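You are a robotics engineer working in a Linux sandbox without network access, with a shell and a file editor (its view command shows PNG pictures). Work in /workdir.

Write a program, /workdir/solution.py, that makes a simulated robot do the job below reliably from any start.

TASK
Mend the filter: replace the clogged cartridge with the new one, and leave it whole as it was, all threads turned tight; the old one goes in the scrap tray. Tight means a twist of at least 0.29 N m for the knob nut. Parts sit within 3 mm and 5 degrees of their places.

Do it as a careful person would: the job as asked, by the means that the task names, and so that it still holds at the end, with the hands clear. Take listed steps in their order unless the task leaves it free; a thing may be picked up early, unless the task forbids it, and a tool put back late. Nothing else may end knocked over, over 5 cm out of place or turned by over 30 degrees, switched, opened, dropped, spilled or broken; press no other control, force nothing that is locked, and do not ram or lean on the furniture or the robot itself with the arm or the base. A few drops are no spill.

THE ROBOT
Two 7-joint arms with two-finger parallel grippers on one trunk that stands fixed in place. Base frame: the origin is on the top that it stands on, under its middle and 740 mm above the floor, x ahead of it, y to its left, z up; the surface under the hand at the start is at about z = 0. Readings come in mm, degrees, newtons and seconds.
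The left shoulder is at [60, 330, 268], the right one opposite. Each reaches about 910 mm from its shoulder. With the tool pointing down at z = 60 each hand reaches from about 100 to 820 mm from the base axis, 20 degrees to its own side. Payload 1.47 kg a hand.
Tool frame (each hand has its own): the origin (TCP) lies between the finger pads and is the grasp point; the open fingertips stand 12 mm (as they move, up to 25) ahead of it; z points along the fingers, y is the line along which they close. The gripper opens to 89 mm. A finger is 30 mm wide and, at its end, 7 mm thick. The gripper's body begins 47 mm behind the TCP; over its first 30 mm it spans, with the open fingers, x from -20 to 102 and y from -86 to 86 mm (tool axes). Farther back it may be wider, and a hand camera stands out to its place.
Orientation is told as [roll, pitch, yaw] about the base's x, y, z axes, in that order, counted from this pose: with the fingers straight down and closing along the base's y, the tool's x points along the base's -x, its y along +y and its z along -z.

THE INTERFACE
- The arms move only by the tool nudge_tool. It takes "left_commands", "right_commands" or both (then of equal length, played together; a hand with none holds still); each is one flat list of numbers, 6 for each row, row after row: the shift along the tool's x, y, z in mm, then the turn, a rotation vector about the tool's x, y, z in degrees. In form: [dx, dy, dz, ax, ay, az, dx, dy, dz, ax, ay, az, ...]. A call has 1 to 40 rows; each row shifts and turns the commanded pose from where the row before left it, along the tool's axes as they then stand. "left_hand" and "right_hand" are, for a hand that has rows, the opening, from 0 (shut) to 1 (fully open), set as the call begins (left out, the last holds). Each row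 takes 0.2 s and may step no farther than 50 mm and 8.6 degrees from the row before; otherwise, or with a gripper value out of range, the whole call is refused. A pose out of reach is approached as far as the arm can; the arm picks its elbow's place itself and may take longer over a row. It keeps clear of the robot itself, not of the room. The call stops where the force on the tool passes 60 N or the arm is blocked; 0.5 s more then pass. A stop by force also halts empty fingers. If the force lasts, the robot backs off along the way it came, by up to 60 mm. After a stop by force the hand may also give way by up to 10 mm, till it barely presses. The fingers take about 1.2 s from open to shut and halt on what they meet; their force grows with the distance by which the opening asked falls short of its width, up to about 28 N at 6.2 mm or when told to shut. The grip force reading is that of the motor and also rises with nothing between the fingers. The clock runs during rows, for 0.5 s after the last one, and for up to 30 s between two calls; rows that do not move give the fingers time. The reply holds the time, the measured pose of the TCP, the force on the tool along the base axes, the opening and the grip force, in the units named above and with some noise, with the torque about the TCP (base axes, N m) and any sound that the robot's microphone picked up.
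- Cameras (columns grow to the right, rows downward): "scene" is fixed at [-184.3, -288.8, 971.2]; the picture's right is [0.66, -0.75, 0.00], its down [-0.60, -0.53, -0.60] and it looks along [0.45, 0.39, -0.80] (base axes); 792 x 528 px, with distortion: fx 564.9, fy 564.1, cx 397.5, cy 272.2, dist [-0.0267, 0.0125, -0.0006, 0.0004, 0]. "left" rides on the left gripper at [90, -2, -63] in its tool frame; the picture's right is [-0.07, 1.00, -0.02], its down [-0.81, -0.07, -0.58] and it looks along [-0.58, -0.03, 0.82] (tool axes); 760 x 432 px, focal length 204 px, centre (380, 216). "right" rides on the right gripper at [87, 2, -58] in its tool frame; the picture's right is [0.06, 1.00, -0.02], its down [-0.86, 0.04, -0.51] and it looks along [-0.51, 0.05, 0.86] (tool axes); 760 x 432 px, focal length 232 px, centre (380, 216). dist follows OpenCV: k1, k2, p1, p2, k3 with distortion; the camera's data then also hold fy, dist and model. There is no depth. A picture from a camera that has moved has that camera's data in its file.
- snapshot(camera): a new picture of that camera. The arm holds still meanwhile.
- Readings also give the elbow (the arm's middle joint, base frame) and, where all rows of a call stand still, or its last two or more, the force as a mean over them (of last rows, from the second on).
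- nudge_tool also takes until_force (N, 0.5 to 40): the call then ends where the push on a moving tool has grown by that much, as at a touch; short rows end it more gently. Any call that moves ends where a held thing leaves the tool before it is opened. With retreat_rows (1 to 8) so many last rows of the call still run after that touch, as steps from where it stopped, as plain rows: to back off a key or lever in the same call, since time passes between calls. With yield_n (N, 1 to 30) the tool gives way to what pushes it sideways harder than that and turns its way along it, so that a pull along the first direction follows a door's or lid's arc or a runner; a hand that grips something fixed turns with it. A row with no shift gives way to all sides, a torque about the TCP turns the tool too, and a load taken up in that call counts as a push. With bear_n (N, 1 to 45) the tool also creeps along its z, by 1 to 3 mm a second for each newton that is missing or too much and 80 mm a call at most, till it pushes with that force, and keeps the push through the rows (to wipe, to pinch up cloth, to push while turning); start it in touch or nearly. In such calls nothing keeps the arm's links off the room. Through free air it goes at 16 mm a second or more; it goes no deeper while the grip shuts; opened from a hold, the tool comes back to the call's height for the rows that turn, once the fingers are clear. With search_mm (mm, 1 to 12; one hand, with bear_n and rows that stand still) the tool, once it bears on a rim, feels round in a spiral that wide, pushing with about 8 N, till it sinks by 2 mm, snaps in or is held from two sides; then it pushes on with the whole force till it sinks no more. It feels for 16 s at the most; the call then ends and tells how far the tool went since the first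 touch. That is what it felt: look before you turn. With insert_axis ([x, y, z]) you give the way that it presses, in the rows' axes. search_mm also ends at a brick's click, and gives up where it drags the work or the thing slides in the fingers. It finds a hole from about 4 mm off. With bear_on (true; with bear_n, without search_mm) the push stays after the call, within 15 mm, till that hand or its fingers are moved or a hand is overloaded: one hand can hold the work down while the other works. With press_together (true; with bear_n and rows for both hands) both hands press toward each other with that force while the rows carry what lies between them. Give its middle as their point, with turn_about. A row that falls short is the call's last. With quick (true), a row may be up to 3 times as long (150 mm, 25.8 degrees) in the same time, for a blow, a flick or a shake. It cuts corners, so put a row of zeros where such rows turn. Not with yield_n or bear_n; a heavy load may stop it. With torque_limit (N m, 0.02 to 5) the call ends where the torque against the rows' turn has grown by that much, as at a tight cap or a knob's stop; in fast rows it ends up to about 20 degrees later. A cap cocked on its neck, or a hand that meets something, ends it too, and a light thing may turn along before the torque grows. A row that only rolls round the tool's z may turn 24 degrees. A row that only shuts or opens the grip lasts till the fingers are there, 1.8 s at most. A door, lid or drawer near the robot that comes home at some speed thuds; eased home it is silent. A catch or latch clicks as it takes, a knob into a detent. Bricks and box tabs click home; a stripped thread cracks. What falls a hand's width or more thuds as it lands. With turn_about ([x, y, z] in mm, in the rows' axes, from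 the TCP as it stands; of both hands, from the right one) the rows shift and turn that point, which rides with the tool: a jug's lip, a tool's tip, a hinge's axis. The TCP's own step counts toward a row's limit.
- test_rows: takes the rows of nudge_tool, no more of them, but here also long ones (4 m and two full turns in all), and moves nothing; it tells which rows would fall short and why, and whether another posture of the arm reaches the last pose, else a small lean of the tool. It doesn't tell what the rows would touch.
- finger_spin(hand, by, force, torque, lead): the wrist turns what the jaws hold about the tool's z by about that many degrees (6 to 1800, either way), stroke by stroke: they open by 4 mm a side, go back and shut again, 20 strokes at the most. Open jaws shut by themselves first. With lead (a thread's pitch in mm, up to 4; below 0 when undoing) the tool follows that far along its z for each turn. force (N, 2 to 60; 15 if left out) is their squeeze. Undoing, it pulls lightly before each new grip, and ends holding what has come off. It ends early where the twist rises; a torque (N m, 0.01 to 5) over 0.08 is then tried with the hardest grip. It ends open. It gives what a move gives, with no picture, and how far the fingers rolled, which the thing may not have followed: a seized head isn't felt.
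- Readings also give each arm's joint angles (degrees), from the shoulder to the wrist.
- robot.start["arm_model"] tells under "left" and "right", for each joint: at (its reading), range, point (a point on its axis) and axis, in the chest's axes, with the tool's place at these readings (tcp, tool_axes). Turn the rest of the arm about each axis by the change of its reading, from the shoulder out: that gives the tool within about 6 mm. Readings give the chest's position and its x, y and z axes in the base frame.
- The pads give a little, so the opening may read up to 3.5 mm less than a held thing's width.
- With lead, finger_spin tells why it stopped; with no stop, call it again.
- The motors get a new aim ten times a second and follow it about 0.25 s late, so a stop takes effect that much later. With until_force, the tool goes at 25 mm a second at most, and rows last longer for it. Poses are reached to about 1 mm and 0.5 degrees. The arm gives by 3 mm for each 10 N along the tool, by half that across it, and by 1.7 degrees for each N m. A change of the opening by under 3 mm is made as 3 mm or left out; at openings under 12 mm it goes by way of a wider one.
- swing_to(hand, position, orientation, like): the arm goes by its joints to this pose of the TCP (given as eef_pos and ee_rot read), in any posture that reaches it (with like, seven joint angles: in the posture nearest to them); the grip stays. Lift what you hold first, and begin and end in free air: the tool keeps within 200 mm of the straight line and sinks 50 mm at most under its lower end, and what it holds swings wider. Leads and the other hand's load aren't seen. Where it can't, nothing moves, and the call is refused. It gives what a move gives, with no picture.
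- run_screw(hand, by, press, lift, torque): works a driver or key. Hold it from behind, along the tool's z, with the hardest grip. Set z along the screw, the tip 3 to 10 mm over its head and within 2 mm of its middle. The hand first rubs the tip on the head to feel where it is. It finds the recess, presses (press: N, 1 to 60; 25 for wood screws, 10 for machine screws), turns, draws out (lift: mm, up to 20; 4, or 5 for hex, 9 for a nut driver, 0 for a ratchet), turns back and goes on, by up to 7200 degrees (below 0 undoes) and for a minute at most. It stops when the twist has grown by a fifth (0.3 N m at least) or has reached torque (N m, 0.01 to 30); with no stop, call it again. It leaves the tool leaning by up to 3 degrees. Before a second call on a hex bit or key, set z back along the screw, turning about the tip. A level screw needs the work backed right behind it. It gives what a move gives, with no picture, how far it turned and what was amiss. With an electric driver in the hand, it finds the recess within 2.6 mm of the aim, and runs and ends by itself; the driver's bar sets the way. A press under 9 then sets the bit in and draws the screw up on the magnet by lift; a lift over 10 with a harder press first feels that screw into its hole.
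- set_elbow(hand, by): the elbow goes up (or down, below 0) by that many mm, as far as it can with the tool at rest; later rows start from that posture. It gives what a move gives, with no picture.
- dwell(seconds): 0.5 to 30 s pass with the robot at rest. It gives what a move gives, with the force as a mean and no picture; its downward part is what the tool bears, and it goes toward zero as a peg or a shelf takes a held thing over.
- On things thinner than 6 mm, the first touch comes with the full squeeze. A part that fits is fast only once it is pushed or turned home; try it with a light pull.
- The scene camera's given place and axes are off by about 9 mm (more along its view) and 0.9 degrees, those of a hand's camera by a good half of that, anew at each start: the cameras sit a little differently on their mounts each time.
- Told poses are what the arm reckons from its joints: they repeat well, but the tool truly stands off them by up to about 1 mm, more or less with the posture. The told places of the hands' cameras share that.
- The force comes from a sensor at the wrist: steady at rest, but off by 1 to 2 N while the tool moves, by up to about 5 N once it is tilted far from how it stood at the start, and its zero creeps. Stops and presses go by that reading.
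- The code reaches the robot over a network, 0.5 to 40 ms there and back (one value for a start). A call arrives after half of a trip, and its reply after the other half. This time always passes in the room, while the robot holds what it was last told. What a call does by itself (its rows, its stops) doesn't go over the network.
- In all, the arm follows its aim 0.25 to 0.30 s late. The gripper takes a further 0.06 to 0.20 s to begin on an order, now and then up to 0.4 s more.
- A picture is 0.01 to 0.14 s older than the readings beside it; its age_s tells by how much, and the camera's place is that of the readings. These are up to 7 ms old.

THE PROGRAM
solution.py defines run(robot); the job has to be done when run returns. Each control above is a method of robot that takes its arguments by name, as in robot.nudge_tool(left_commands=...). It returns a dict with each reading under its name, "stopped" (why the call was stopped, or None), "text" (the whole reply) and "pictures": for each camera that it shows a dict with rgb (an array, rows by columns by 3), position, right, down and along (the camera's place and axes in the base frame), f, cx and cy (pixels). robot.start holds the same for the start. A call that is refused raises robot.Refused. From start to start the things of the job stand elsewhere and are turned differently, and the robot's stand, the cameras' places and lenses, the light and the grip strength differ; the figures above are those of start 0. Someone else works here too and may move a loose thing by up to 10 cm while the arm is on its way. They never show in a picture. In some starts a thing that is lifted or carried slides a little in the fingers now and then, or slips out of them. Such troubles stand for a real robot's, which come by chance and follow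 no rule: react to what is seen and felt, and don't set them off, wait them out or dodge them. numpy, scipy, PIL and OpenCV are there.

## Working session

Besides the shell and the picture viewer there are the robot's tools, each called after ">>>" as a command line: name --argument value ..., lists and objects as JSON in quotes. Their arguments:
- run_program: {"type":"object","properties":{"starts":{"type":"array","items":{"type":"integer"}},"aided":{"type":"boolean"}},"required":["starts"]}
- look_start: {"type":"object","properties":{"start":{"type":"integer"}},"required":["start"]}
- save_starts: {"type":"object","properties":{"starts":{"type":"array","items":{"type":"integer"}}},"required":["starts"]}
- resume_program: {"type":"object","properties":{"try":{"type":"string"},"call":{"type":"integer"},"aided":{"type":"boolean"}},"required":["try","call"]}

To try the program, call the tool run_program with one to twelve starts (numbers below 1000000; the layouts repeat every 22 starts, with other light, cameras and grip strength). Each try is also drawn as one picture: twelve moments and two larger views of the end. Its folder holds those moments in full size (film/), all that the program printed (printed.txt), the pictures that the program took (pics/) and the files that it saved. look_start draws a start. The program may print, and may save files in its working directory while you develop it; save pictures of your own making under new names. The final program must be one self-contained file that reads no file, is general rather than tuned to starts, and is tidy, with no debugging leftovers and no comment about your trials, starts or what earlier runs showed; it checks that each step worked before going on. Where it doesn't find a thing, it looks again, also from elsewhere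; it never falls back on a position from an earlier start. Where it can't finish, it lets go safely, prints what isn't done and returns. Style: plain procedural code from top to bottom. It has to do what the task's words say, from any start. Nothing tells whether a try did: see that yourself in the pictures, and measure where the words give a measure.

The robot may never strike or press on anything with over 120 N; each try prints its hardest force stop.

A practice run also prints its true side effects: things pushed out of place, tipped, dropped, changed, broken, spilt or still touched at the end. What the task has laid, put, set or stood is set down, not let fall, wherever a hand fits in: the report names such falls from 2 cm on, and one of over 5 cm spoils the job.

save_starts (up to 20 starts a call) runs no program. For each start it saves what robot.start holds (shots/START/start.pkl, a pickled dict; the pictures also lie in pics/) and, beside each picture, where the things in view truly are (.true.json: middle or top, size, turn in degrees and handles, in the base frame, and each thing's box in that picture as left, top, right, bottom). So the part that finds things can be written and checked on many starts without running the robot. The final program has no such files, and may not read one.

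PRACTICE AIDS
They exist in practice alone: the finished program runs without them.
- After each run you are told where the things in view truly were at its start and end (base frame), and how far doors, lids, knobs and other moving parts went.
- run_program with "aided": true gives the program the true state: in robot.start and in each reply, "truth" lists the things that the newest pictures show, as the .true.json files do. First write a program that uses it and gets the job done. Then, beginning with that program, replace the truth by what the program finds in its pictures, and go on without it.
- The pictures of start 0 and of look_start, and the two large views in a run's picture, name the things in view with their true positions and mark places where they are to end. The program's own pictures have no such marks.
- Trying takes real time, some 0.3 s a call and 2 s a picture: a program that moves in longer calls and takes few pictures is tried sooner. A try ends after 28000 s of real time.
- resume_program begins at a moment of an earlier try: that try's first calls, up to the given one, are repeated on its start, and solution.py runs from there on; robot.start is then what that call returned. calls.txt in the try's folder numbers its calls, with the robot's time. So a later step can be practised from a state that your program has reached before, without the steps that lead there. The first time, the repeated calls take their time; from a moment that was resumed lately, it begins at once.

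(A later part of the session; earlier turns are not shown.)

>>> run_program --starts '[2001,2002,2003,2004,2005,2006,2007,2008,2009,2010,2011]'

```text
start 2001: the program ran to its end; ended at 627 s after 416 calls; force stops 0; side effects: none; picture: runs/052_start2001/film.png
truly, at the start (base frame, mm): filter housing middle [245.0, 47.0, 72.0], turned -167.0 degrees; new cartridge middle [217.0, 301.0, 38.0], turned 16.0 degrees; filter cover middle [245.0, 47.0, 101.0], turned -167.0 degrees; knob nut middle [245.0, 47.0, 145.0], turned -167.0 degrees; clogged cartridge middle [245.0, 47.0, 62.0], turned -167.0 degrees; tray top [241.0, -214.0, 0.0], turned -90.0 degrees; leaflet middle [569.0, 146.0, 129.0], turned -94.0 degrees; scrap tray middle [241.0, -214.0, 14.0], turned -90.0 degrees
truly, at the end (base frame, mm): filter housing middle [245.0, 48.0, 72.0], turned -167.0 degrees; new cartridge middle [244.0, 48.0, 62.0], turned 57.0 degrees; filter cover middle [245.0, 48.0, 101.0], turned -179.0 degrees; knob nut middle [245.0, 48.0, 145.0], turned 75.0 degrees; clogged cartridge middle [241.0, -214.0, 42.0], turned 161.0 degrees; tray top [241.0, -214.0, 0.0], turned -90.0 degrees; scrap tray middle [241.0, -214.0, 14.0], turned -90.0 degrees
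Trying to take the cover off: the cover slipped out of the fingers.
Trying to fit the new cartridge: the new cartridge slipped out of the fingers.
The filter is mended.

start 2002: the program ran to its end; ended at 376 s after 249 calls; force stops 0; side effects: none; picture: runs/052_start2002/film.png
truly, at the start (base frame, mm): filter housing middle [163.0, 69.0, 74.0], turned -71.0 degrees; new cartridge middle [308.0, 149.0, 41.0], turned -78.0 degrees; filter cover middle [163.0, 69.0, 102.0], turned -71.0 degrees; knob nut middle [163.0, 69.0, 146.0], turned 73.0 degrees; clogged cartridge middle [163.0, 69.0, 65.0], turned -71.0 degrees; tray top [266.0, -178.0, 4.0], turned -82.0 degrees; leaflet middle [579.0, 371.0, 132.0], turned -87.0 degrees; scrap tray middle [266.0, -178.0, 17.0], turned -82.0 degrees
truly, at the end (base frame, mm): filter housing middle [163.0, 69.0, 74.0], turned -70.0 degrees; new cartridge middle [163.0, 68.0, 65.0], turned -65.0 degrees; filter cover middle [163.0, 69.0, 102.0], turned -68.0 degrees; knob nut middle [163.0, 69.0, 146.0], turned -27.0 degrees; clogged cartridge middle [265.0, -179.0, 45.0], turned -109.0 degrees; scrap tray middle [266.0, -178.0, 17.0], turned -82.0 degrees
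The filter is mended.

start 2003: the program ran to its end; ended at 392 s after 252 calls; force stops 0; side effects: none; picture: runs/052_start2003/film.png
truly, at the start (base frame, mm): filter housing middle [213.0, 128.0, 73.0], turned -94.0 degrees; new cartridge middle [212.0, 271.0, 39.0], turned 93.0 degrees; filter cover middle [213.0, 128.0, 101.0], turned -94.0 degrees; knob nut middle [213.0, 128.0, 146.0], turned 55.0 degrees; clogged cartridge middle [213.0, 128.0, 63.0], turned -94.0 degrees; tray top [260.0, -184.0, 2.0], turned -85.0 degrees; leaflet middle [456.0, 217.0, 130.0], turned -91.0 degrees; scrap tray middle [260.0, -184.0, 15.0], turned -85.0 degrees
truly, at the end (base frame, mm): filter housing middle [213.0, 127.0, 73.0], turned -95.0 degrees; new cartridge middle [212.0, 127.0, 63.0], turned 148.0 degrees; filter cover middle [213.0, 128.0, 101.0], turned -95.0 degrees; knob nut middle [213.0, 127.0, 145.0], turned -62.0 degrees; clogged cartridge middle [260.0, -184.0, 43.0], turned -130.0 degrees; scrap tray middle [260.0, -184.0, 15.0], turned -85.0 degrees
The filter is mended.

start 2004: the program ran to its end; ended at 426 s after 261 calls; force stops 0; side effects: none; picture: runs/052_start2004/film.png
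truly, at the start (base frame, mm): filter housing middle [242.0, -23.0, 69.0], turned -138.0 degrees; new cartridge middle [161.0, 140.0, 34.0], turned -130.0 degrees; filter cover middle [242.0, -23.0, 100.0], turned -138.0 degrees; knob nut middle [242.0, -23.0, 147.0], turned -56.0 degrees; clogged cartridge middle [242.0, -23.0, 60.0], turned -138.0 degrees; tray top [323.0, -219.0, -6.0], turned -92.0 degrees; scrap tray middle [323.0, -219.0, 9.0], turned -92.0 degrees; leaflet middle [531.0, 331.0, 123.0], turned -93.0 degrees
truly, at the end (base frame, mm): filter housing middle [242.0, -23.0, 69.0], turned -138.0 degrees; new cartridge middle [243.0, -23.0, 60.0], turned -149.0 degrees; filter cover middle [242.0, -23.0, 100.0], turned -139.0 degrees; knob nut middle [242.0, -23.0, 146.0], turned -118.0 degrees; clogged cartridge middle [322.0, -219.0, 38.0], turned -175.0 degrees; tray top [323.0, -219.0, -6.0], turned -92.0 degrees; scrap tray middle [323.0, -219.0, 9.0], turned -92.0 degrees
The filter is mended.

start 2005: the program ran to its end; ended at 401 s after 257 calls; force stops 0; side effects: none; picture: runs/052_start2005/film.png
truly, at the start (base frame, mm): filter housing middle [280.0, -111.0, 69.0], turned -142.0 degrees; new cartridge middle [194.0, 305.0, 35.0], turned 58.0 degrees; filter cover middle [280.0, -111.0, 98.0], turned -142.0 degrees; knob nut middle [280.0, -111.0, 143.0], turned 80.0 degrees; clogged cartridge middle [280.0, -111.0, 60.0], turned -142.0 degrees; tray top [236.0, -335.0, -2.0], turned -99.0 degrees; leaflet middle [599.0, 190.0, 127.0], turned -83.0 degrees; scrap tray middle [236.0, -335.0, 13.0], turned -99.0 degrees
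truly, at the end (base frame, mm): filter housing middle [280.0, -111.0, 69.0], turned -142.0 degrees; new cartridge middle [280.0, -111.0, 60.0], turned 99.0 degrees; filter cover middle [281.0, -110.0, 98.0], turned -144.0 degrees; knob nut middle [280.0, -111.0, 141.0], turned 84.0 degrees; clogged cartridge middle [239.0, -334.0, 40.0], turned 171.0 degrees; tray top [236.0, -335.0, -2.0], turned -99.0 degrees; scrap tray middle [236.0, -335.0, 13.0], turned -99.0 degrees
The filter is mended.

start 2006: the program ran to its end; ended at 441 s after 282 calls; force stops 0; side effects: none; picture: runs/052_start2006/film.png
truly, at the start (base frame, mm): filter housing middle [249.0, -29.0, 70.0], turned -83.0 degrees; new cartridge middle [238.0, 133.0, 34.0], turned 18.0 degrees; filter cover middle [249.0, -29.0, 100.0], turned -83.0 degrees; knob nut middle [249.0, -29.0, 147.0], turned 89.0 degrees; clogged cartridge middle [249.0, -29.0, 60.0], turned -83.0 degrees; tray top [281.0, -292.0, -6.0], turned -83.0 degrees; scrap tray middle [281.0, -292.0, 7.0], turned -83.0 degrees; leaflet middle [561.0, 252.0, 123.0], turned -85.0 degrees
truly, at the end (base frame, mm): filter housing middle [247.0, -30.0, 70.0], turned -82.0 degrees; new cartridge middle [247.0, -30.0, 60.0], turned 8.0 degrees; filter cover middle [247.0, -30.0, 100.0], turned -82.0 degrees; knob nut middle [247.0, -30.0, 146.0], turned -158.0 degrees; clogged cartridge middle [282.0, -292.0, 38.0], turned -132.0 degrees; tray top [281.0, -292.0, -6.0], turned -83.0 degrees; scrap tray middle [281.0, -292.0, 7.0], turned -83.0 degrees
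Trying to put the clogged cartridge in the scrap tray: the clogged cartridge slipped out of the fingers.
The filter is mended.

start 2007: the program ran to its end; ended at 664 s after 398 calls; force stops 0; side effects: none; picture: runs/052_start2007/film.png
truly, at the start (base frame, mm): filter housing middle [348.0, 95.0, 74.0], turned -147.0 degrees; new cartridge middle [191.0, 145.0, 40.0], turned -68.0 degrees; filter cover middle [348.0, 95.0, 104.0], turned -147.0 degrees; knob nut middle [348.0, 95.0, 149.0], turned -172.0 degrees; clogged cartridge middle [348.0, 95.0, 65.0], turned -147.0 degrees; tray top [302.0, -153.0, 2.0], turned -87.0 degrees; leaflet middle [592.0, 377.0, 130.0], turned -77.0 degrees; scrap tray middle [302.0, -153.0, 15.0], turned -87.0 degrees
truly, at the end (base frame, mm): filter housing middle [348.0, 96.0, 74.0], turned -147.0 degrees; new cartridge middle [348.0, 96.0, 65.0], turned -87.0 degrees; filter cover middle [348.0, 96.0, 104.0], turned -153.0 degrees; knob nut middle [348.0, 96.0, 148.0], turned 85.0 degrees; clogged cartridge middle [304.0, -155.0, 44.0], turned -165.0 degrees; tray top [302.0, -153.0, 2.0], turned -87.0 degrees; scrap tray middle [302.0, -153.0, 15.0], turned -87.0 degrees
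Trying to take the knob nut off: the knob nut slipped out of the fingers.
The filter is mended.

start 2008: the program ran to its end; ended at 461 s after 307 calls; force stops 0; side effects: none; picture: runs/052_start2008/film.png
truly, at the start (base frame, mm): filter housing middle [301.0, -112.0, 71.0], turned -35.0 degrees; new cartridge middle [222.0, 76.0, 36.0], turned -3.0 degrees; filter cover middle [301.0, -112.0, 100.0], turned -35.0 degrees; knob nut middle [301.0, -112.0, 144.0], turned -35.0 degrees; clogged cartridge middle [301.0, -112.0, 61.0], turned -35.0 degrees; tray top [251.0, -337.0, -2.0], turned -88.0 degrees; leaflet middle [565.0, 128.0, 127.0], turned -90.0 degrees; scrap tray middle [251.0, -337.0, 11.0], turned -88.0 degrees
truly, at the end (base frame, mm): filter housing middle [302.0, -112.0, 71.0], turned -35.0 degrees; new cartridge middle [302.0, -112.0, 61.0], turned -100.0 degrees; filter cover middle [302.0, -112.0, 100.0], turned -35.0 degrees; knob nut middle [302.0, -112.0, 144.0], turned 38.0 degrees; clogged cartridge middle [253.0, -337.0, 40.0], turned -80.0 degrees; tray top [251.0, -337.0, -2.0], turned -88.0 degrees; scrap tray middle [251.0, -337.0, 11.0], turned -88.0 degrees
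Trying to fit the new cartridge: the new cartridge slipped out of the fingers.
The filter is mended.

start 2009: the program ran to its end; ended at 421 s after 257 calls; force stops 0; side effects: none; picture: runs/052_start2009/film.png
truly, at the start (base frame, mm): filter housing middle [265.0, 54.0, 78.0], turned -85.0 degrees; new cartridge middle [389.0, 252.0, 42.0], turned 170.0 degrees; filter cover middle [265.0, 54.0, 108.0], turned -85.0 degrees; knob nut middle [265.0, 54.0, 154.0], turned -85.0 degrees; clogged cartridge middle [265.0, 54.0, 68.0], turned -85.0 degrees; tray top [278.0, -274.0, 3.0], turned -80.0 degrees; leaflet middle [591.0, 139.0, 131.0], turned -78.0 degrees; scrap tray middle [278.0, -274.0, 16.0], turned -80.0 degrees
truly, at the end (base frame, mm): filter housing middle [265.0, 55.0, 78.0], turned -85.0 degrees; new cartridge middle [264.0, 55.0, 68.0], turned 171.0 degrees; filter cover middle [265.0, 56.0, 108.0], turned -85.0 degrees; knob nut middle [265.0, 55.0, 154.0], turned -108.0 degrees; clogged cartridge middle [277.0, -275.0, 46.0], turned -129.0 degrees; tray top [278.0, -274.0, 3.0], turned -80.0 degrees; scrap tray middle [278.0, -274.0, 16.0], turned -80.0 degrees
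The filter is mended.

start 2010: the program ran to its end; ended at 377 s after 240 calls; force stops 0; side effects: none; picture: runs/052_start2010/film.png
truly, at the start (base frame, mm): filter housing middle [191.0, 73.0, 71.0], turned -79.0 degrees; new cartridge middle [222.0, 220.0, 37.0], turned 20.0 degrees; filter cover middle [191.0, 73.0, 100.0], turned -79.0 degrees; knob nut middle [191.0, 73.0, 146.0], turned 54.0 degrees; clogged cartridge middle [191.0, 73.0, 61.0], turned -79.0 degrees; tray top [285.0, -188.0, -1.0], turned -86.0 degrees; leaflet middle [464.0, 414.0, 127.0], turned -64.0 degrees; scrap tray middle [285.0, -188.0, 13.0], turned -86.0 degrees
truly, at the end (base frame, mm): filter housing middle [191.0, 73.0, 71.0], turned -79.0 degrees; new cartridge middle [191.0, 73.0, 61.0], turned 18.0 degrees; filter cover middle [192.0, 73.0, 100.0], turned -75.0 degrees; knob nut middle [191.0, 73.0, 144.0], turned -50.0 degrees; clogged cartridge middle [286.0, -188.0, 41.0], turned -119.0 degrees; tray top [285.0, -188.0, -1.0], turned -86.0 degrees; scrap tray middle [285.0, -188.0, 13.0], turned -86.0 degrees
The filter is mended.

start 2011: the program ran to its end; ended at 395 s after 264 calls; force stops 0; side effects: none; picture: runs/052_start2011/film.png
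truly, at the start (base frame, mm): filter housing middle [302.0, 32.0, 68.0], turned -75.0 degrees; new cartridge middle [414.0, 144.0, 35.0], turned 95.0 degrees; filter cover middle [302.0, 32.0, 96.0], turned -75.0 degrees; knob nut middle [302.0, 32.0, 140.0], turned -115.0 degrees; clogged cartridge middle [302.0, 32.0, 59.0], turned -75.0 degrees; tray top [290.0, -207.0, -2.0], turned -112.0 degrees; leaflet middle [627.0, 164.0, 127.0], turned -87.0 degrees; scrap tray middle [290.0, -207.0, 12.0], turned -112.0 degrees
truly, at the end (base frame, mm): filter housing middle [300.0, 31.0, 68.0], turned -76.0 degrees; new cartridge middle [300.0, 31.0, 59.0], turned 96.0 degrees; filter cover middle [301.0, 31.0, 96.0], turned -77.0 degrees; knob nut middle [300.0, 31.0, 139.0], turned -79.0 degrees; clogged cartridge middle [288.0, -207.0, 39.0], turned -103.0 degrees; tray top [290.0, -207.0, -2.0], turned -112.0 degrees; scrap tray middle [290.0, -207.0, 13.0], turned -112.0 degrees
The filter is mended.
```

```bash
cd /workdir; cmp solution.py dev/core_v8.py && echo final
```

```text
final
```

>>> run_program --starts '[2012,2013,2014,2015,2016,2017,2018,2019,2020,2021,2022]'

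```text
start 2012: the program ran to its end; ended at 574 s after 370 calls; force stops 0; side effects: none; picture: runs/053_start2012/film.png
truly, at the start (base frame, mm): filter housing middle [325.0, 36.0, 70.0], turned -43.0 degrees; new cartridge middle [90.0, 198.0, 35.0], turned -14.0 degrees; filter cover middle [325.0, 36.0, 99.0], turned -43.0 degrees; knob nut middle [325.0, 36.0, 144.0], turned -108.0 degrees; clogged cartridge middle [325.0, 36.0, 60.0], turned -43.0 degrees; tray top [283.0, -186.0, -3.0], turned -100.0 degrees; scrap tray middle [283.0, -186.0, 12.0], turned -100.0 degrees; leaflet middle [559.0, 225.0, 126.0], turned -79.0 degrees
truly, at the end (base frame, mm): filter housing middle [324.0, 35.0, 70.0], turned -42.0 degrees; new cartridge middle [324.0, 35.0, 60.0], turned 123.0 degrees; filter cover middle [324.0, 35.0, 99.0], turned -45.0 degrees; knob nut middle [324.0, 35.0, 143.0], turned 179.0 degrees; clogged cartridge middle [285.0, -185.0, 40.0], turned -64.0 degrees; tray top [283.0, -186.0, -3.0], turned -100.0 degrees; scrap tray middle [283.0, -186.0, 12.0], turned -100.0 degrees
Trying to fit the new cartridge: the new cartridge slipped out of the fingers.
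Trying to fit the new cartridge: the new cartridge slipped out of the fingers.
The filter is mended.

start 2013: the program ran to its end; ended at 420 s after 271 calls; force stops 0; side effects: none; picture: runs/053_start2013/film.png
truly, at the start (base frame, mm): filter housing middle [202.0, 42.0, 70.0], turned 5.0 degrees; new cartridge middle [222.0, 277.0, 36.0], turned -87.0 degrees; filter cover middle [202.0, 42.0, 99.0], turned 5.0 degrees; knob nut middle [202.0, 42.0, 145.0], turned -5.0 degrees; clogged cartridge middle [202.0, 42.0, 60.0], turned 5.0 degrees; tray top [210.0, -211.0, -2.0], turned -104.0 degrees; leaflet middle [545.0, 238.0, 127.0], turned -87.0 degrees; scrap tray middle [210.0, -211.0, 13.0], turned -104.0 degrees
truly, at the end (base frame, mm): filter housing middle [202.0, 43.0, 70.0], turned 5.0 degrees; new cartridge middle [202.0, 42.0, 60.0], turned -47.0 degrees; filter cover middle [202.0, 42.0, 99.0], turned 5.0 degrees; knob nut middle [202.0, 43.0, 143.0], turned -108.0 degrees; clogged cartridge middle [210.0, -211.0, 40.0], turned -28.0 degrees; scrap tray middle [210.0, -211.0, 13.0], turned -104.0 degrees
Trying to put the clogged cartridge in the scrap tray: the clogged cartridge slipped out of the fingers.
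The filter is mended.

start 2014: the program ran to its end; ended at 371 s after 245 calls; force stops 0; side effects: none; picture: runs/053_start2014/film.png
truly, at the start (base frame, mm): filter housing middle [222.0, -39.0, 69.0], turned -76.0 degrees; new cartridge middle [295.0, 301.0, 34.0], turned -24.0 degrees; filter cover middle [222.0, -39.0, 98.0], turned -76.0 degrees; knob nut middle [222.0, -39.0, 145.0], turned 8.0 degrees; clogged cartridge middle [222.0, -39.0, 59.0], turned -76.0 degrees; tray top [266.0, -310.0, -5.0], turned -93.0 degrees; leaflet middle [554.0, 230.0, 124.0], turned -70.0 degrees; scrap tray middle [266.0, -310.0, 8.0], turned -93.0 degrees
truly, at the end (base frame, mm): filter housing middle [222.0, -39.0, 69.0], turned -76.0 degrees; new cartridge middle [221.0, -39.0, 59.0], turned -33.0 degrees; filter cover middle [221.0, -39.0, 98.0], turned -84.0 degrees; knob nut middle [222.0, -39.0, 143.0], turned -5.0 degrees; clogged cartridge middle [267.0, -309.0, 38.0], turned -131.0 degrees; tray top [267.0, -310.0, -5.0], turned -93.0 degrees; scrap tray middle [267.0, -310.0, 8.0], turned -93.0 degrees
The filter is mended.

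start 2015: the program ran to its end; ended at 399 s after 258 calls; force stops 0; side effects: none; picture: runs/053_start2015/film.png
truly, at the start (base frame, mm): filter housing middle [336.0, -8.0, 73.0], turned -34.0 degrees; new cartridge middle [295.0, 158.0, 38.0], turned 95.0 degrees; filter cover middle [336.0, -8.0, 104.0], turned -34.0 degrees; knob nut middle [336.0, -8.0, 150.0], turned 92.0 degrees; clogged cartridge middle [336.0, -8.0, 63.0], turned -34.0 degrees; tray top [262.0, -283.0, -2.0], turned -101.0 degrees; scrap tray middle [262.0, -283.0, 10.0], turned -101.0 degrees; leaflet middle [624.0, 168.0, 127.0], turned -91.0 degrees
truly, at the end (base frame, mm): filter housing middle [336.0, -8.0, 73.0], turned -34.0 degrees; new cartridge middle [336.0, -8.0, 63.0], turned 80.0 degrees; filter cover middle [336.0, -7.0, 104.0], turned -24.0 degrees; knob nut middle [336.0, -8.0, 150.0], turned -16.0 degrees; clogged cartridge middle [263.0, -283.0, 41.0], turned -70.0 degrees; tray top [262.0, -283.0, -2.0], turned -101.0 degrees; scrap tray middle [262.0, -283.0, 10.0], turned -101.0 degrees
The filter is mended.

start 2016: the program ran to its end; ended at 436 s after 271 calls; force stops 0; side effects: none; picture: runs/053_start2016/film.png
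truly, at the start (base frame, mm): filter housing middle [291.0, 0.0, 76.0], turned -93.0 degrees; new cartridge middle [352.0, 202.0, 40.0], turned 96.0 degrees; filter cover middle [291.0, 0.0, 107.0], turned -93.0 degrees; knob nut middle [291.0, 0.0, 155.0], turned 130.0 degrees; clogged cartridge middle [291.0, 0.0, 66.0], turned -93.0 degrees; tray top [304.0, -220.0, -1.0], turned -89.0 degrees; scrap tray middle [304.0, -220.0, 12.0], turned -89.0 degrees; leaflet middle [555.0, 172.0, 127.0], turned -94.0 degrees
truly, at the end (base frame, mm): filter housing middle [290.0, 0.0, 76.0], turned -93.0 degrees; new cartridge middle [289.0, 0.0, 66.0], turned 91.0 degrees; filter cover middle [290.0, -1.0, 107.0], turned -93.0 degrees; knob nut middle [290.0, 0.0, 155.0], turned -108.0 degrees; clogged cartridge middle [306.0, -219.0, 44.0], turned -124.0 degrees; tray top [304.0, -220.0, -1.0], turned -89.0 degrees; scrap tray middle [304.0, -220.0, 12.0], turned -89.0 degrees
The filter is mended.

start 2017: the program ran to its end; ended at 474 s after 287 calls; force stops 0; side effects: none; picture: runs/053_start2017/film.png
truly, at the start (base frame, mm): filter housing middle [264.0, 20.0, 72.0], turned -102.0 degrees; new cartridge middle [223.0, 180.0, 36.0], turned -74.0 degrees; filter cover middle [264.0, 20.0, 103.0], turned -102.0 degrees; knob nut middle [264.0, 20.0, 149.0], turned -102.0 degrees; clogged cartridge middle [264.0, 20.0, 62.0], turned -102.0 degrees; tray top [265.0, -259.0, -4.0], turned -85.0 degrees; leaflet middle [404.0, 395.0, 124.0], turned -83.0 degrees; scrap tray middle [265.0, -259.0, 9.0], turned -85.0 degrees
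truly, at the end (base frame, mm): filter housing middle [264.0, 21.0, 72.0], turned -102.0 degrees; new cartridge middle [263.0, 21.0, 62.0], turned -87.0 degrees; filter cover middle [263.0, 21.0, 103.0], turned -102.0 degrees; knob nut middle [264.0, 21.0, 149.0], turned 70.0 degrees; clogged cartridge middle [266.0, -258.0, 40.0], turned -143.0 degrees; tray top [265.0, -259.0, -4.0], turned -85.0 degrees; scrap tray middle [265.0, -259.0, 9.0], turned -85.0 degrees
The filter is mended.

start 2018: the program ran to its end; ended at 467 s after 277 calls; force stops 0; side effects: none; picture: runs/053_start2018/film.png
truly, at the start (base frame, mm): filter housing middle [357.0, -17.0, 77.0], turned -86.0 degrees; new cartridge middle [176.0, 252.0, 41.0], turned 35.0 degrees; filter cover middle [357.0, -17.0, 107.0], turned -86.0 degrees; knob nut middle [357.0, -17.0, 153.0], turned -86.0 degrees; clogged cartridge middle [357.0, -17.0, 67.0], turned -86.0 degrees; tray top [318.0, -242.0, 1.0], turned -81.0 degrees; leaflet middle [542.0, 172.0, 130.0], turned -73.0 degrees; scrap tray middle [318.0, -242.0, 16.0], turned -81.0 degrees
truly, at the end (base frame, mm): filter housing middle [358.0, -16.0, 77.0], turned -86.0 degrees; new cartridge middle [358.0, -16.0, 67.0], turned 82.0 degrees; filter cover middle [358.0, -16.0, 107.0], turned -79.0 degrees; knob nut middle [358.0, -16.0, 153.0], turned -6.0 degrees; clogged cartridge middle [318.0, -241.0, 45.0], turned -113.0 degrees; tray top [318.0, -242.0, 1.0], turned -81.0 degrees; scrap tray middle [318.0, -242.0, 16.0], turned -81.0 degrees
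The filter is mended.

start 2019: the program ran to its end; ended at 410 s after 263 calls; force stops 0; side effects: none; picture: runs/053_start2019/film.png
truly, at the start (base frame, mm): filter housing middle [306.0, -35.0, 73.0], turned -140.0 degrees; new cartridge middle [271.0, 164.0, 39.0], turned 14.0 degrees; filter cover middle [306.0, -35.0, 101.0], turned -140.0 degrees; knob nut middle [306.0, -35.0, 145.0], turned -140.0 degrees; clogged cartridge middle [306.0, -35.0, 64.0], turned -140.0 degrees; tray top [291.0, -239.0, 3.0], turned -88.0 degrees; leaflet middle [588.0, 209.0, 131.0], turned -88.0 degrees; scrap tray middle [291.0, -239.0, 17.0], turned -88.0 degrees
truly, at the end (base frame, mm): filter housing middle [305.0, -36.0, 73.0], turned -139.0 degrees; new cartridge middle [305.0, -35.0, 64.0], turned -3.0 degrees; filter cover middle [305.0, -36.0, 101.0], turned -139.0 degrees; knob nut middle [305.0, -36.0, 145.0], turned -50.0 degrees; clogged cartridge middle [292.0, -239.0, 44.0], turned -168.0 degrees; tray top [291.0, -239.0, 3.0], turned -88.0 degrees; scrap tray middle [291.0, -239.0, 17.0], turned -88.0 degrees
The filter is mended.

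start 2020: the program ran to its end; ended at 503 s after 316 calls; force stops 0; side effects: none; picture: runs/053_start2020/film.png
truly, at the start (base frame, mm): filter housing middle [280.0, -54.0, 66.0], turned -84.0 degrees; new cartridge middle [162.0, 285.0, 32.0], turned -5.0 degrees; filter cover middle [280.0, -54.0, 95.0], turned -84.0 degrees; knob nut middle [280.0, -54.0, 141.0], turned 55.0 degrees; clogged cartridge middle [280.0, -54.0, 57.0], turned -84.0 degrees; tray top [258.0, -261.0, -6.0], turned -84.0 degrees; leaflet middle [524.0, 170.0, 123.0], turned -104.0 degrees; scrap tray middle [258.0, -261.0, 9.0], turned -84.0 degrees
truly, at the end (base frame, mm): filter housing middle [280.0, -54.0, 66.0], turned -84.0 degrees; new cartridge middle [280.0, -54.0, 57.0], turned 72.0 degrees; filter cover middle [280.0, -54.0, 95.0], turned -87.0 degrees; knob nut middle [280.0, -54.0, 139.0], turned 138.0 degrees; clogged cartridge middle [259.0, -262.0, 36.0], turned -117.0 degrees; scrap tray middle [258.0, -261.0, 9.0], turned -84.0 degrees
Trying to put the cover back: the cover slipped out of the fingers.
The filter is mended.

start 2021: the program ran to its end; ended at 445 s after 275 calls; force stops 0; side effects: none; picture: runs/053_start2021/film.png
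truly, at the start (base frame, mm): filter housing middle [142.0, -49.0, 76.0], turned -118.0 degrees; new cartridge middle [331.0, -153.0, 41.0], turned -109.0 degrees; filter cover middle [142.0, -49.0, 106.0], turned -118.0 degrees; knob nut middle [142.0, -49.0, 152.0], turned -12.0 degrees; clogged cartridge middle [142.0, -49.0, 66.0], turned -118.0 degrees; tray top [204.0, -360.0, 2.0], turned -95.0 degrees; leaflet middle [486.0, 170.0, 131.0], turned -102.0 degrees; wiring chart middle [884.0, -415.0, 171.0], turned 85.0 degrees
truly, at the end (base frame, mm): filter housing middle [142.0, -48.0, 76.0], turned -118.0 degrees; new cartridge middle [142.0, -48.0, 66.0], turned -112.0 degrees; filter cover middle [142.0, -48.0, 106.0], turned -118.0 degrees; knob nut middle [142.0, -48.0, 151.0], turned -68.0 degrees; clogged cartridge middle [205.0, -360.0, 45.0], turned -159.0 degrees; scrap tray middle [204.0, -360.0, 15.0], turned -95.0 degrees
The filter is mended.

start 2022: the program ran to its end; ended at 402 s after 256 calls; force stops 0; side effects: none; picture: runs/053_start2022/film.png
truly, at the start (base frame, mm): filter housing middle [215.0, -62.0, 71.0], turned -140.0 degrees; new cartridge middle [213.0, 193.0, 35.0], turned -79.0 degrees; filter cover middle [215.0, -62.0, 102.0], turned -140.0 degrees; knob nut middle [215.0, -62.0, 148.0], turned -140.0 degrees; clogged cartridge middle [215.0, -62.0, 61.0], turned -140.0 degrees; tray top [207.0, -379.0, -5.0], turned -92.0 degrees; leaflet middle [570.0, 108.0, 123.0], turned -112.0 degrees
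truly, at the end (base frame, mm): filter housing middle [214.0, -62.0, 71.0], turned -140.0 degrees; new cartridge middle [214.0, -62.0, 61.0], turned -93.0 degrees; filter cover middle [214.0, -62.0, 102.0], turned -139.0 degrees; knob nut middle [214.0, -62.0, 148.0], turned -46.0 degrees; clogged cartridge middle [207.0, -379.0, 39.0], turned 142.0 degrees; tray top [207.0, -379.0, -5.0], turned -92.0 degrees; scrap tray middle [207.0, -379.0, 9.0], turned -92.0 degrees
The filter is mended.
```

```bash
cd /workdir; cmp solution.py runs/053_start2022/solution.py && echo "file is the one tried"; grep -c slipped runs/05[23]_*/printed.txt | grep -v ":0"; grep -n "open(\|truth\|pickle\|print(" solution.py; python3 - <<'E'
import glob,cv2,numpy as np
im=[]
for r in sorted(glob.glob('/workdir/runs/05[23]_start*')):
    a=cv2.resize(cv2.imread(r+'/film.png')[680:900,760:1140],(380,220)); cv2.putText(a,r[-4:],(4,16),0,0.55,(255,255,255),2); im.append(a)
im+=[0*im[0]]*2
cv2.imwrite('/workdir/dev/ends.png',np.vstack([np.hstack(im[i:i+4]) for i in range(0,24,4)]))
E
```

```text
file is the one tried
runs/052_start2001/printed.txt:2
runs/052_start2006/printed.txt:1
runs/052_start2007/printed.txt:1
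runs/052_start2008/printed.txt:1
runs/053_start2012/printed.txt:2
runs/053_start2013/printed.txt:1
runs/053_start2020/printed.txt:1
1077:            print(f"Trying to {step.__doc__}: {trouble}.")
1101:    print("Not done: " + "; ".join(step.__doc__ for step in steps) if steps else "The filter is mended.")
```

View /workdir/dev/ends.png

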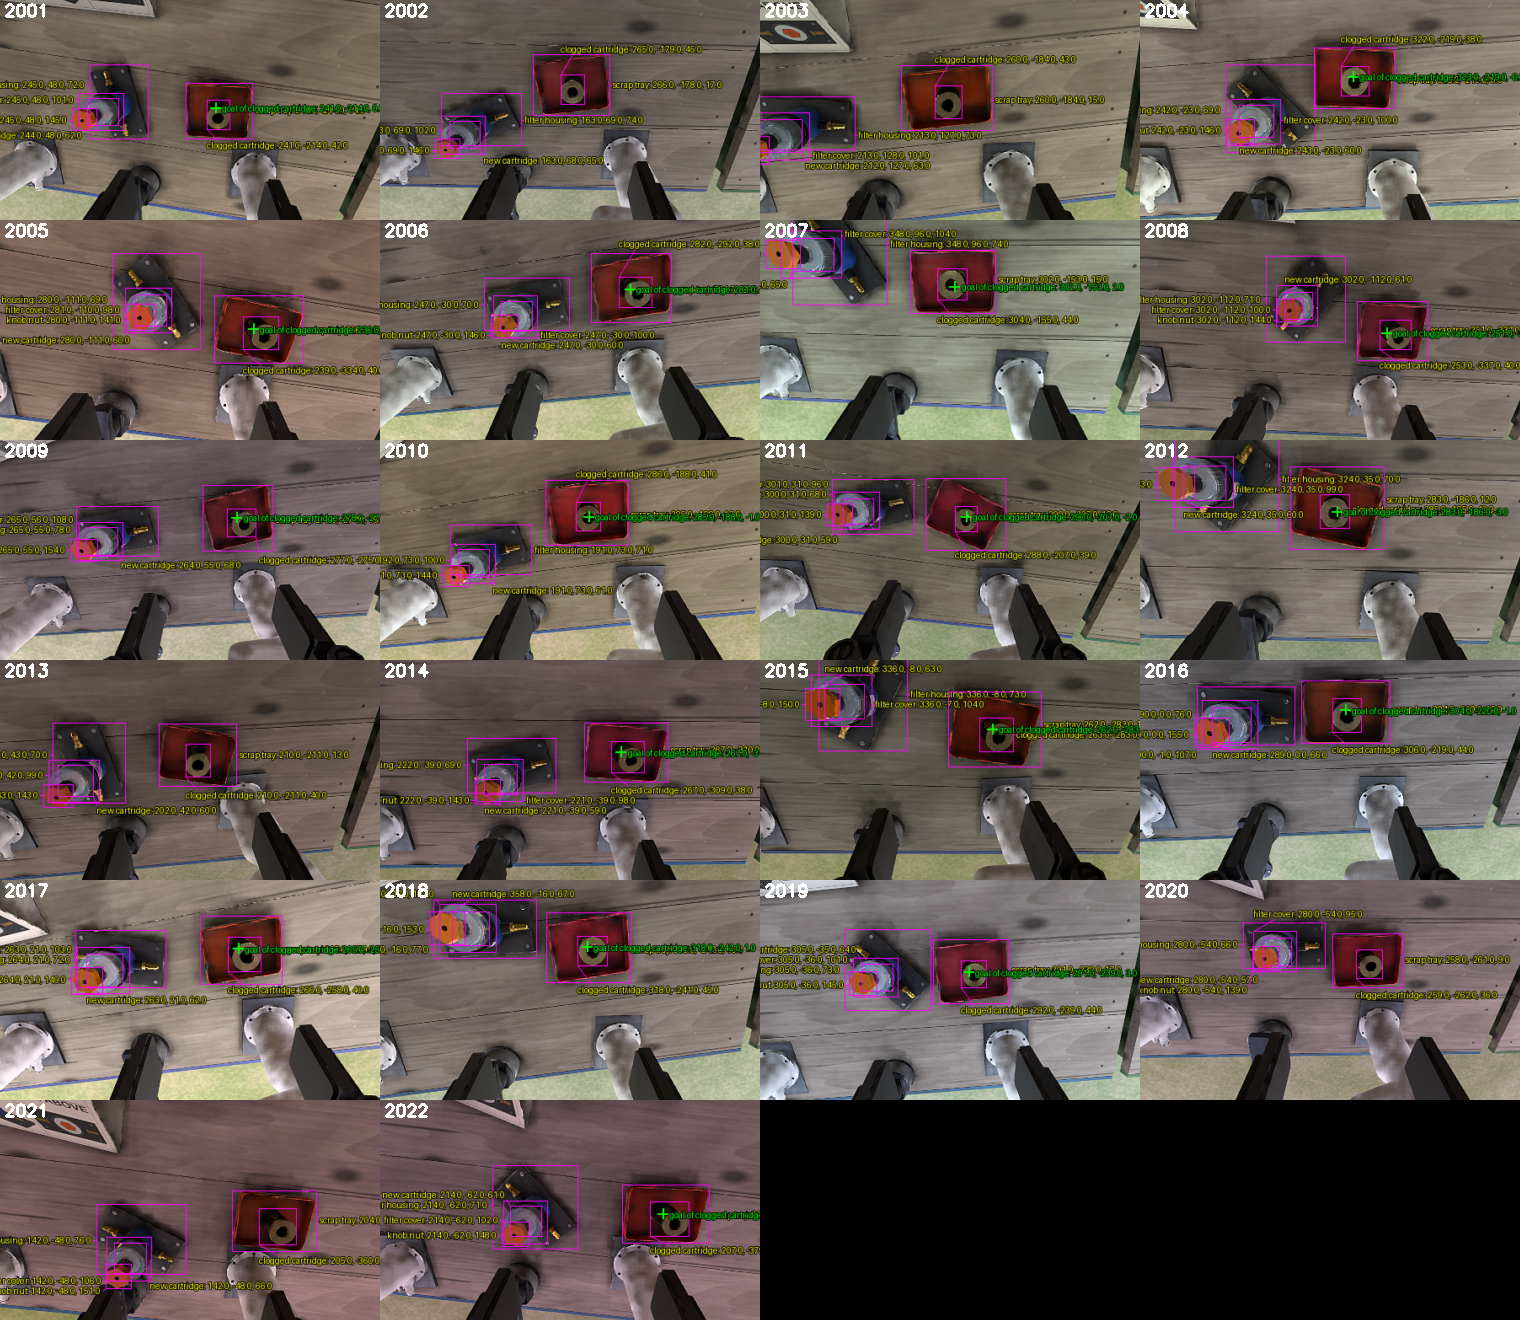

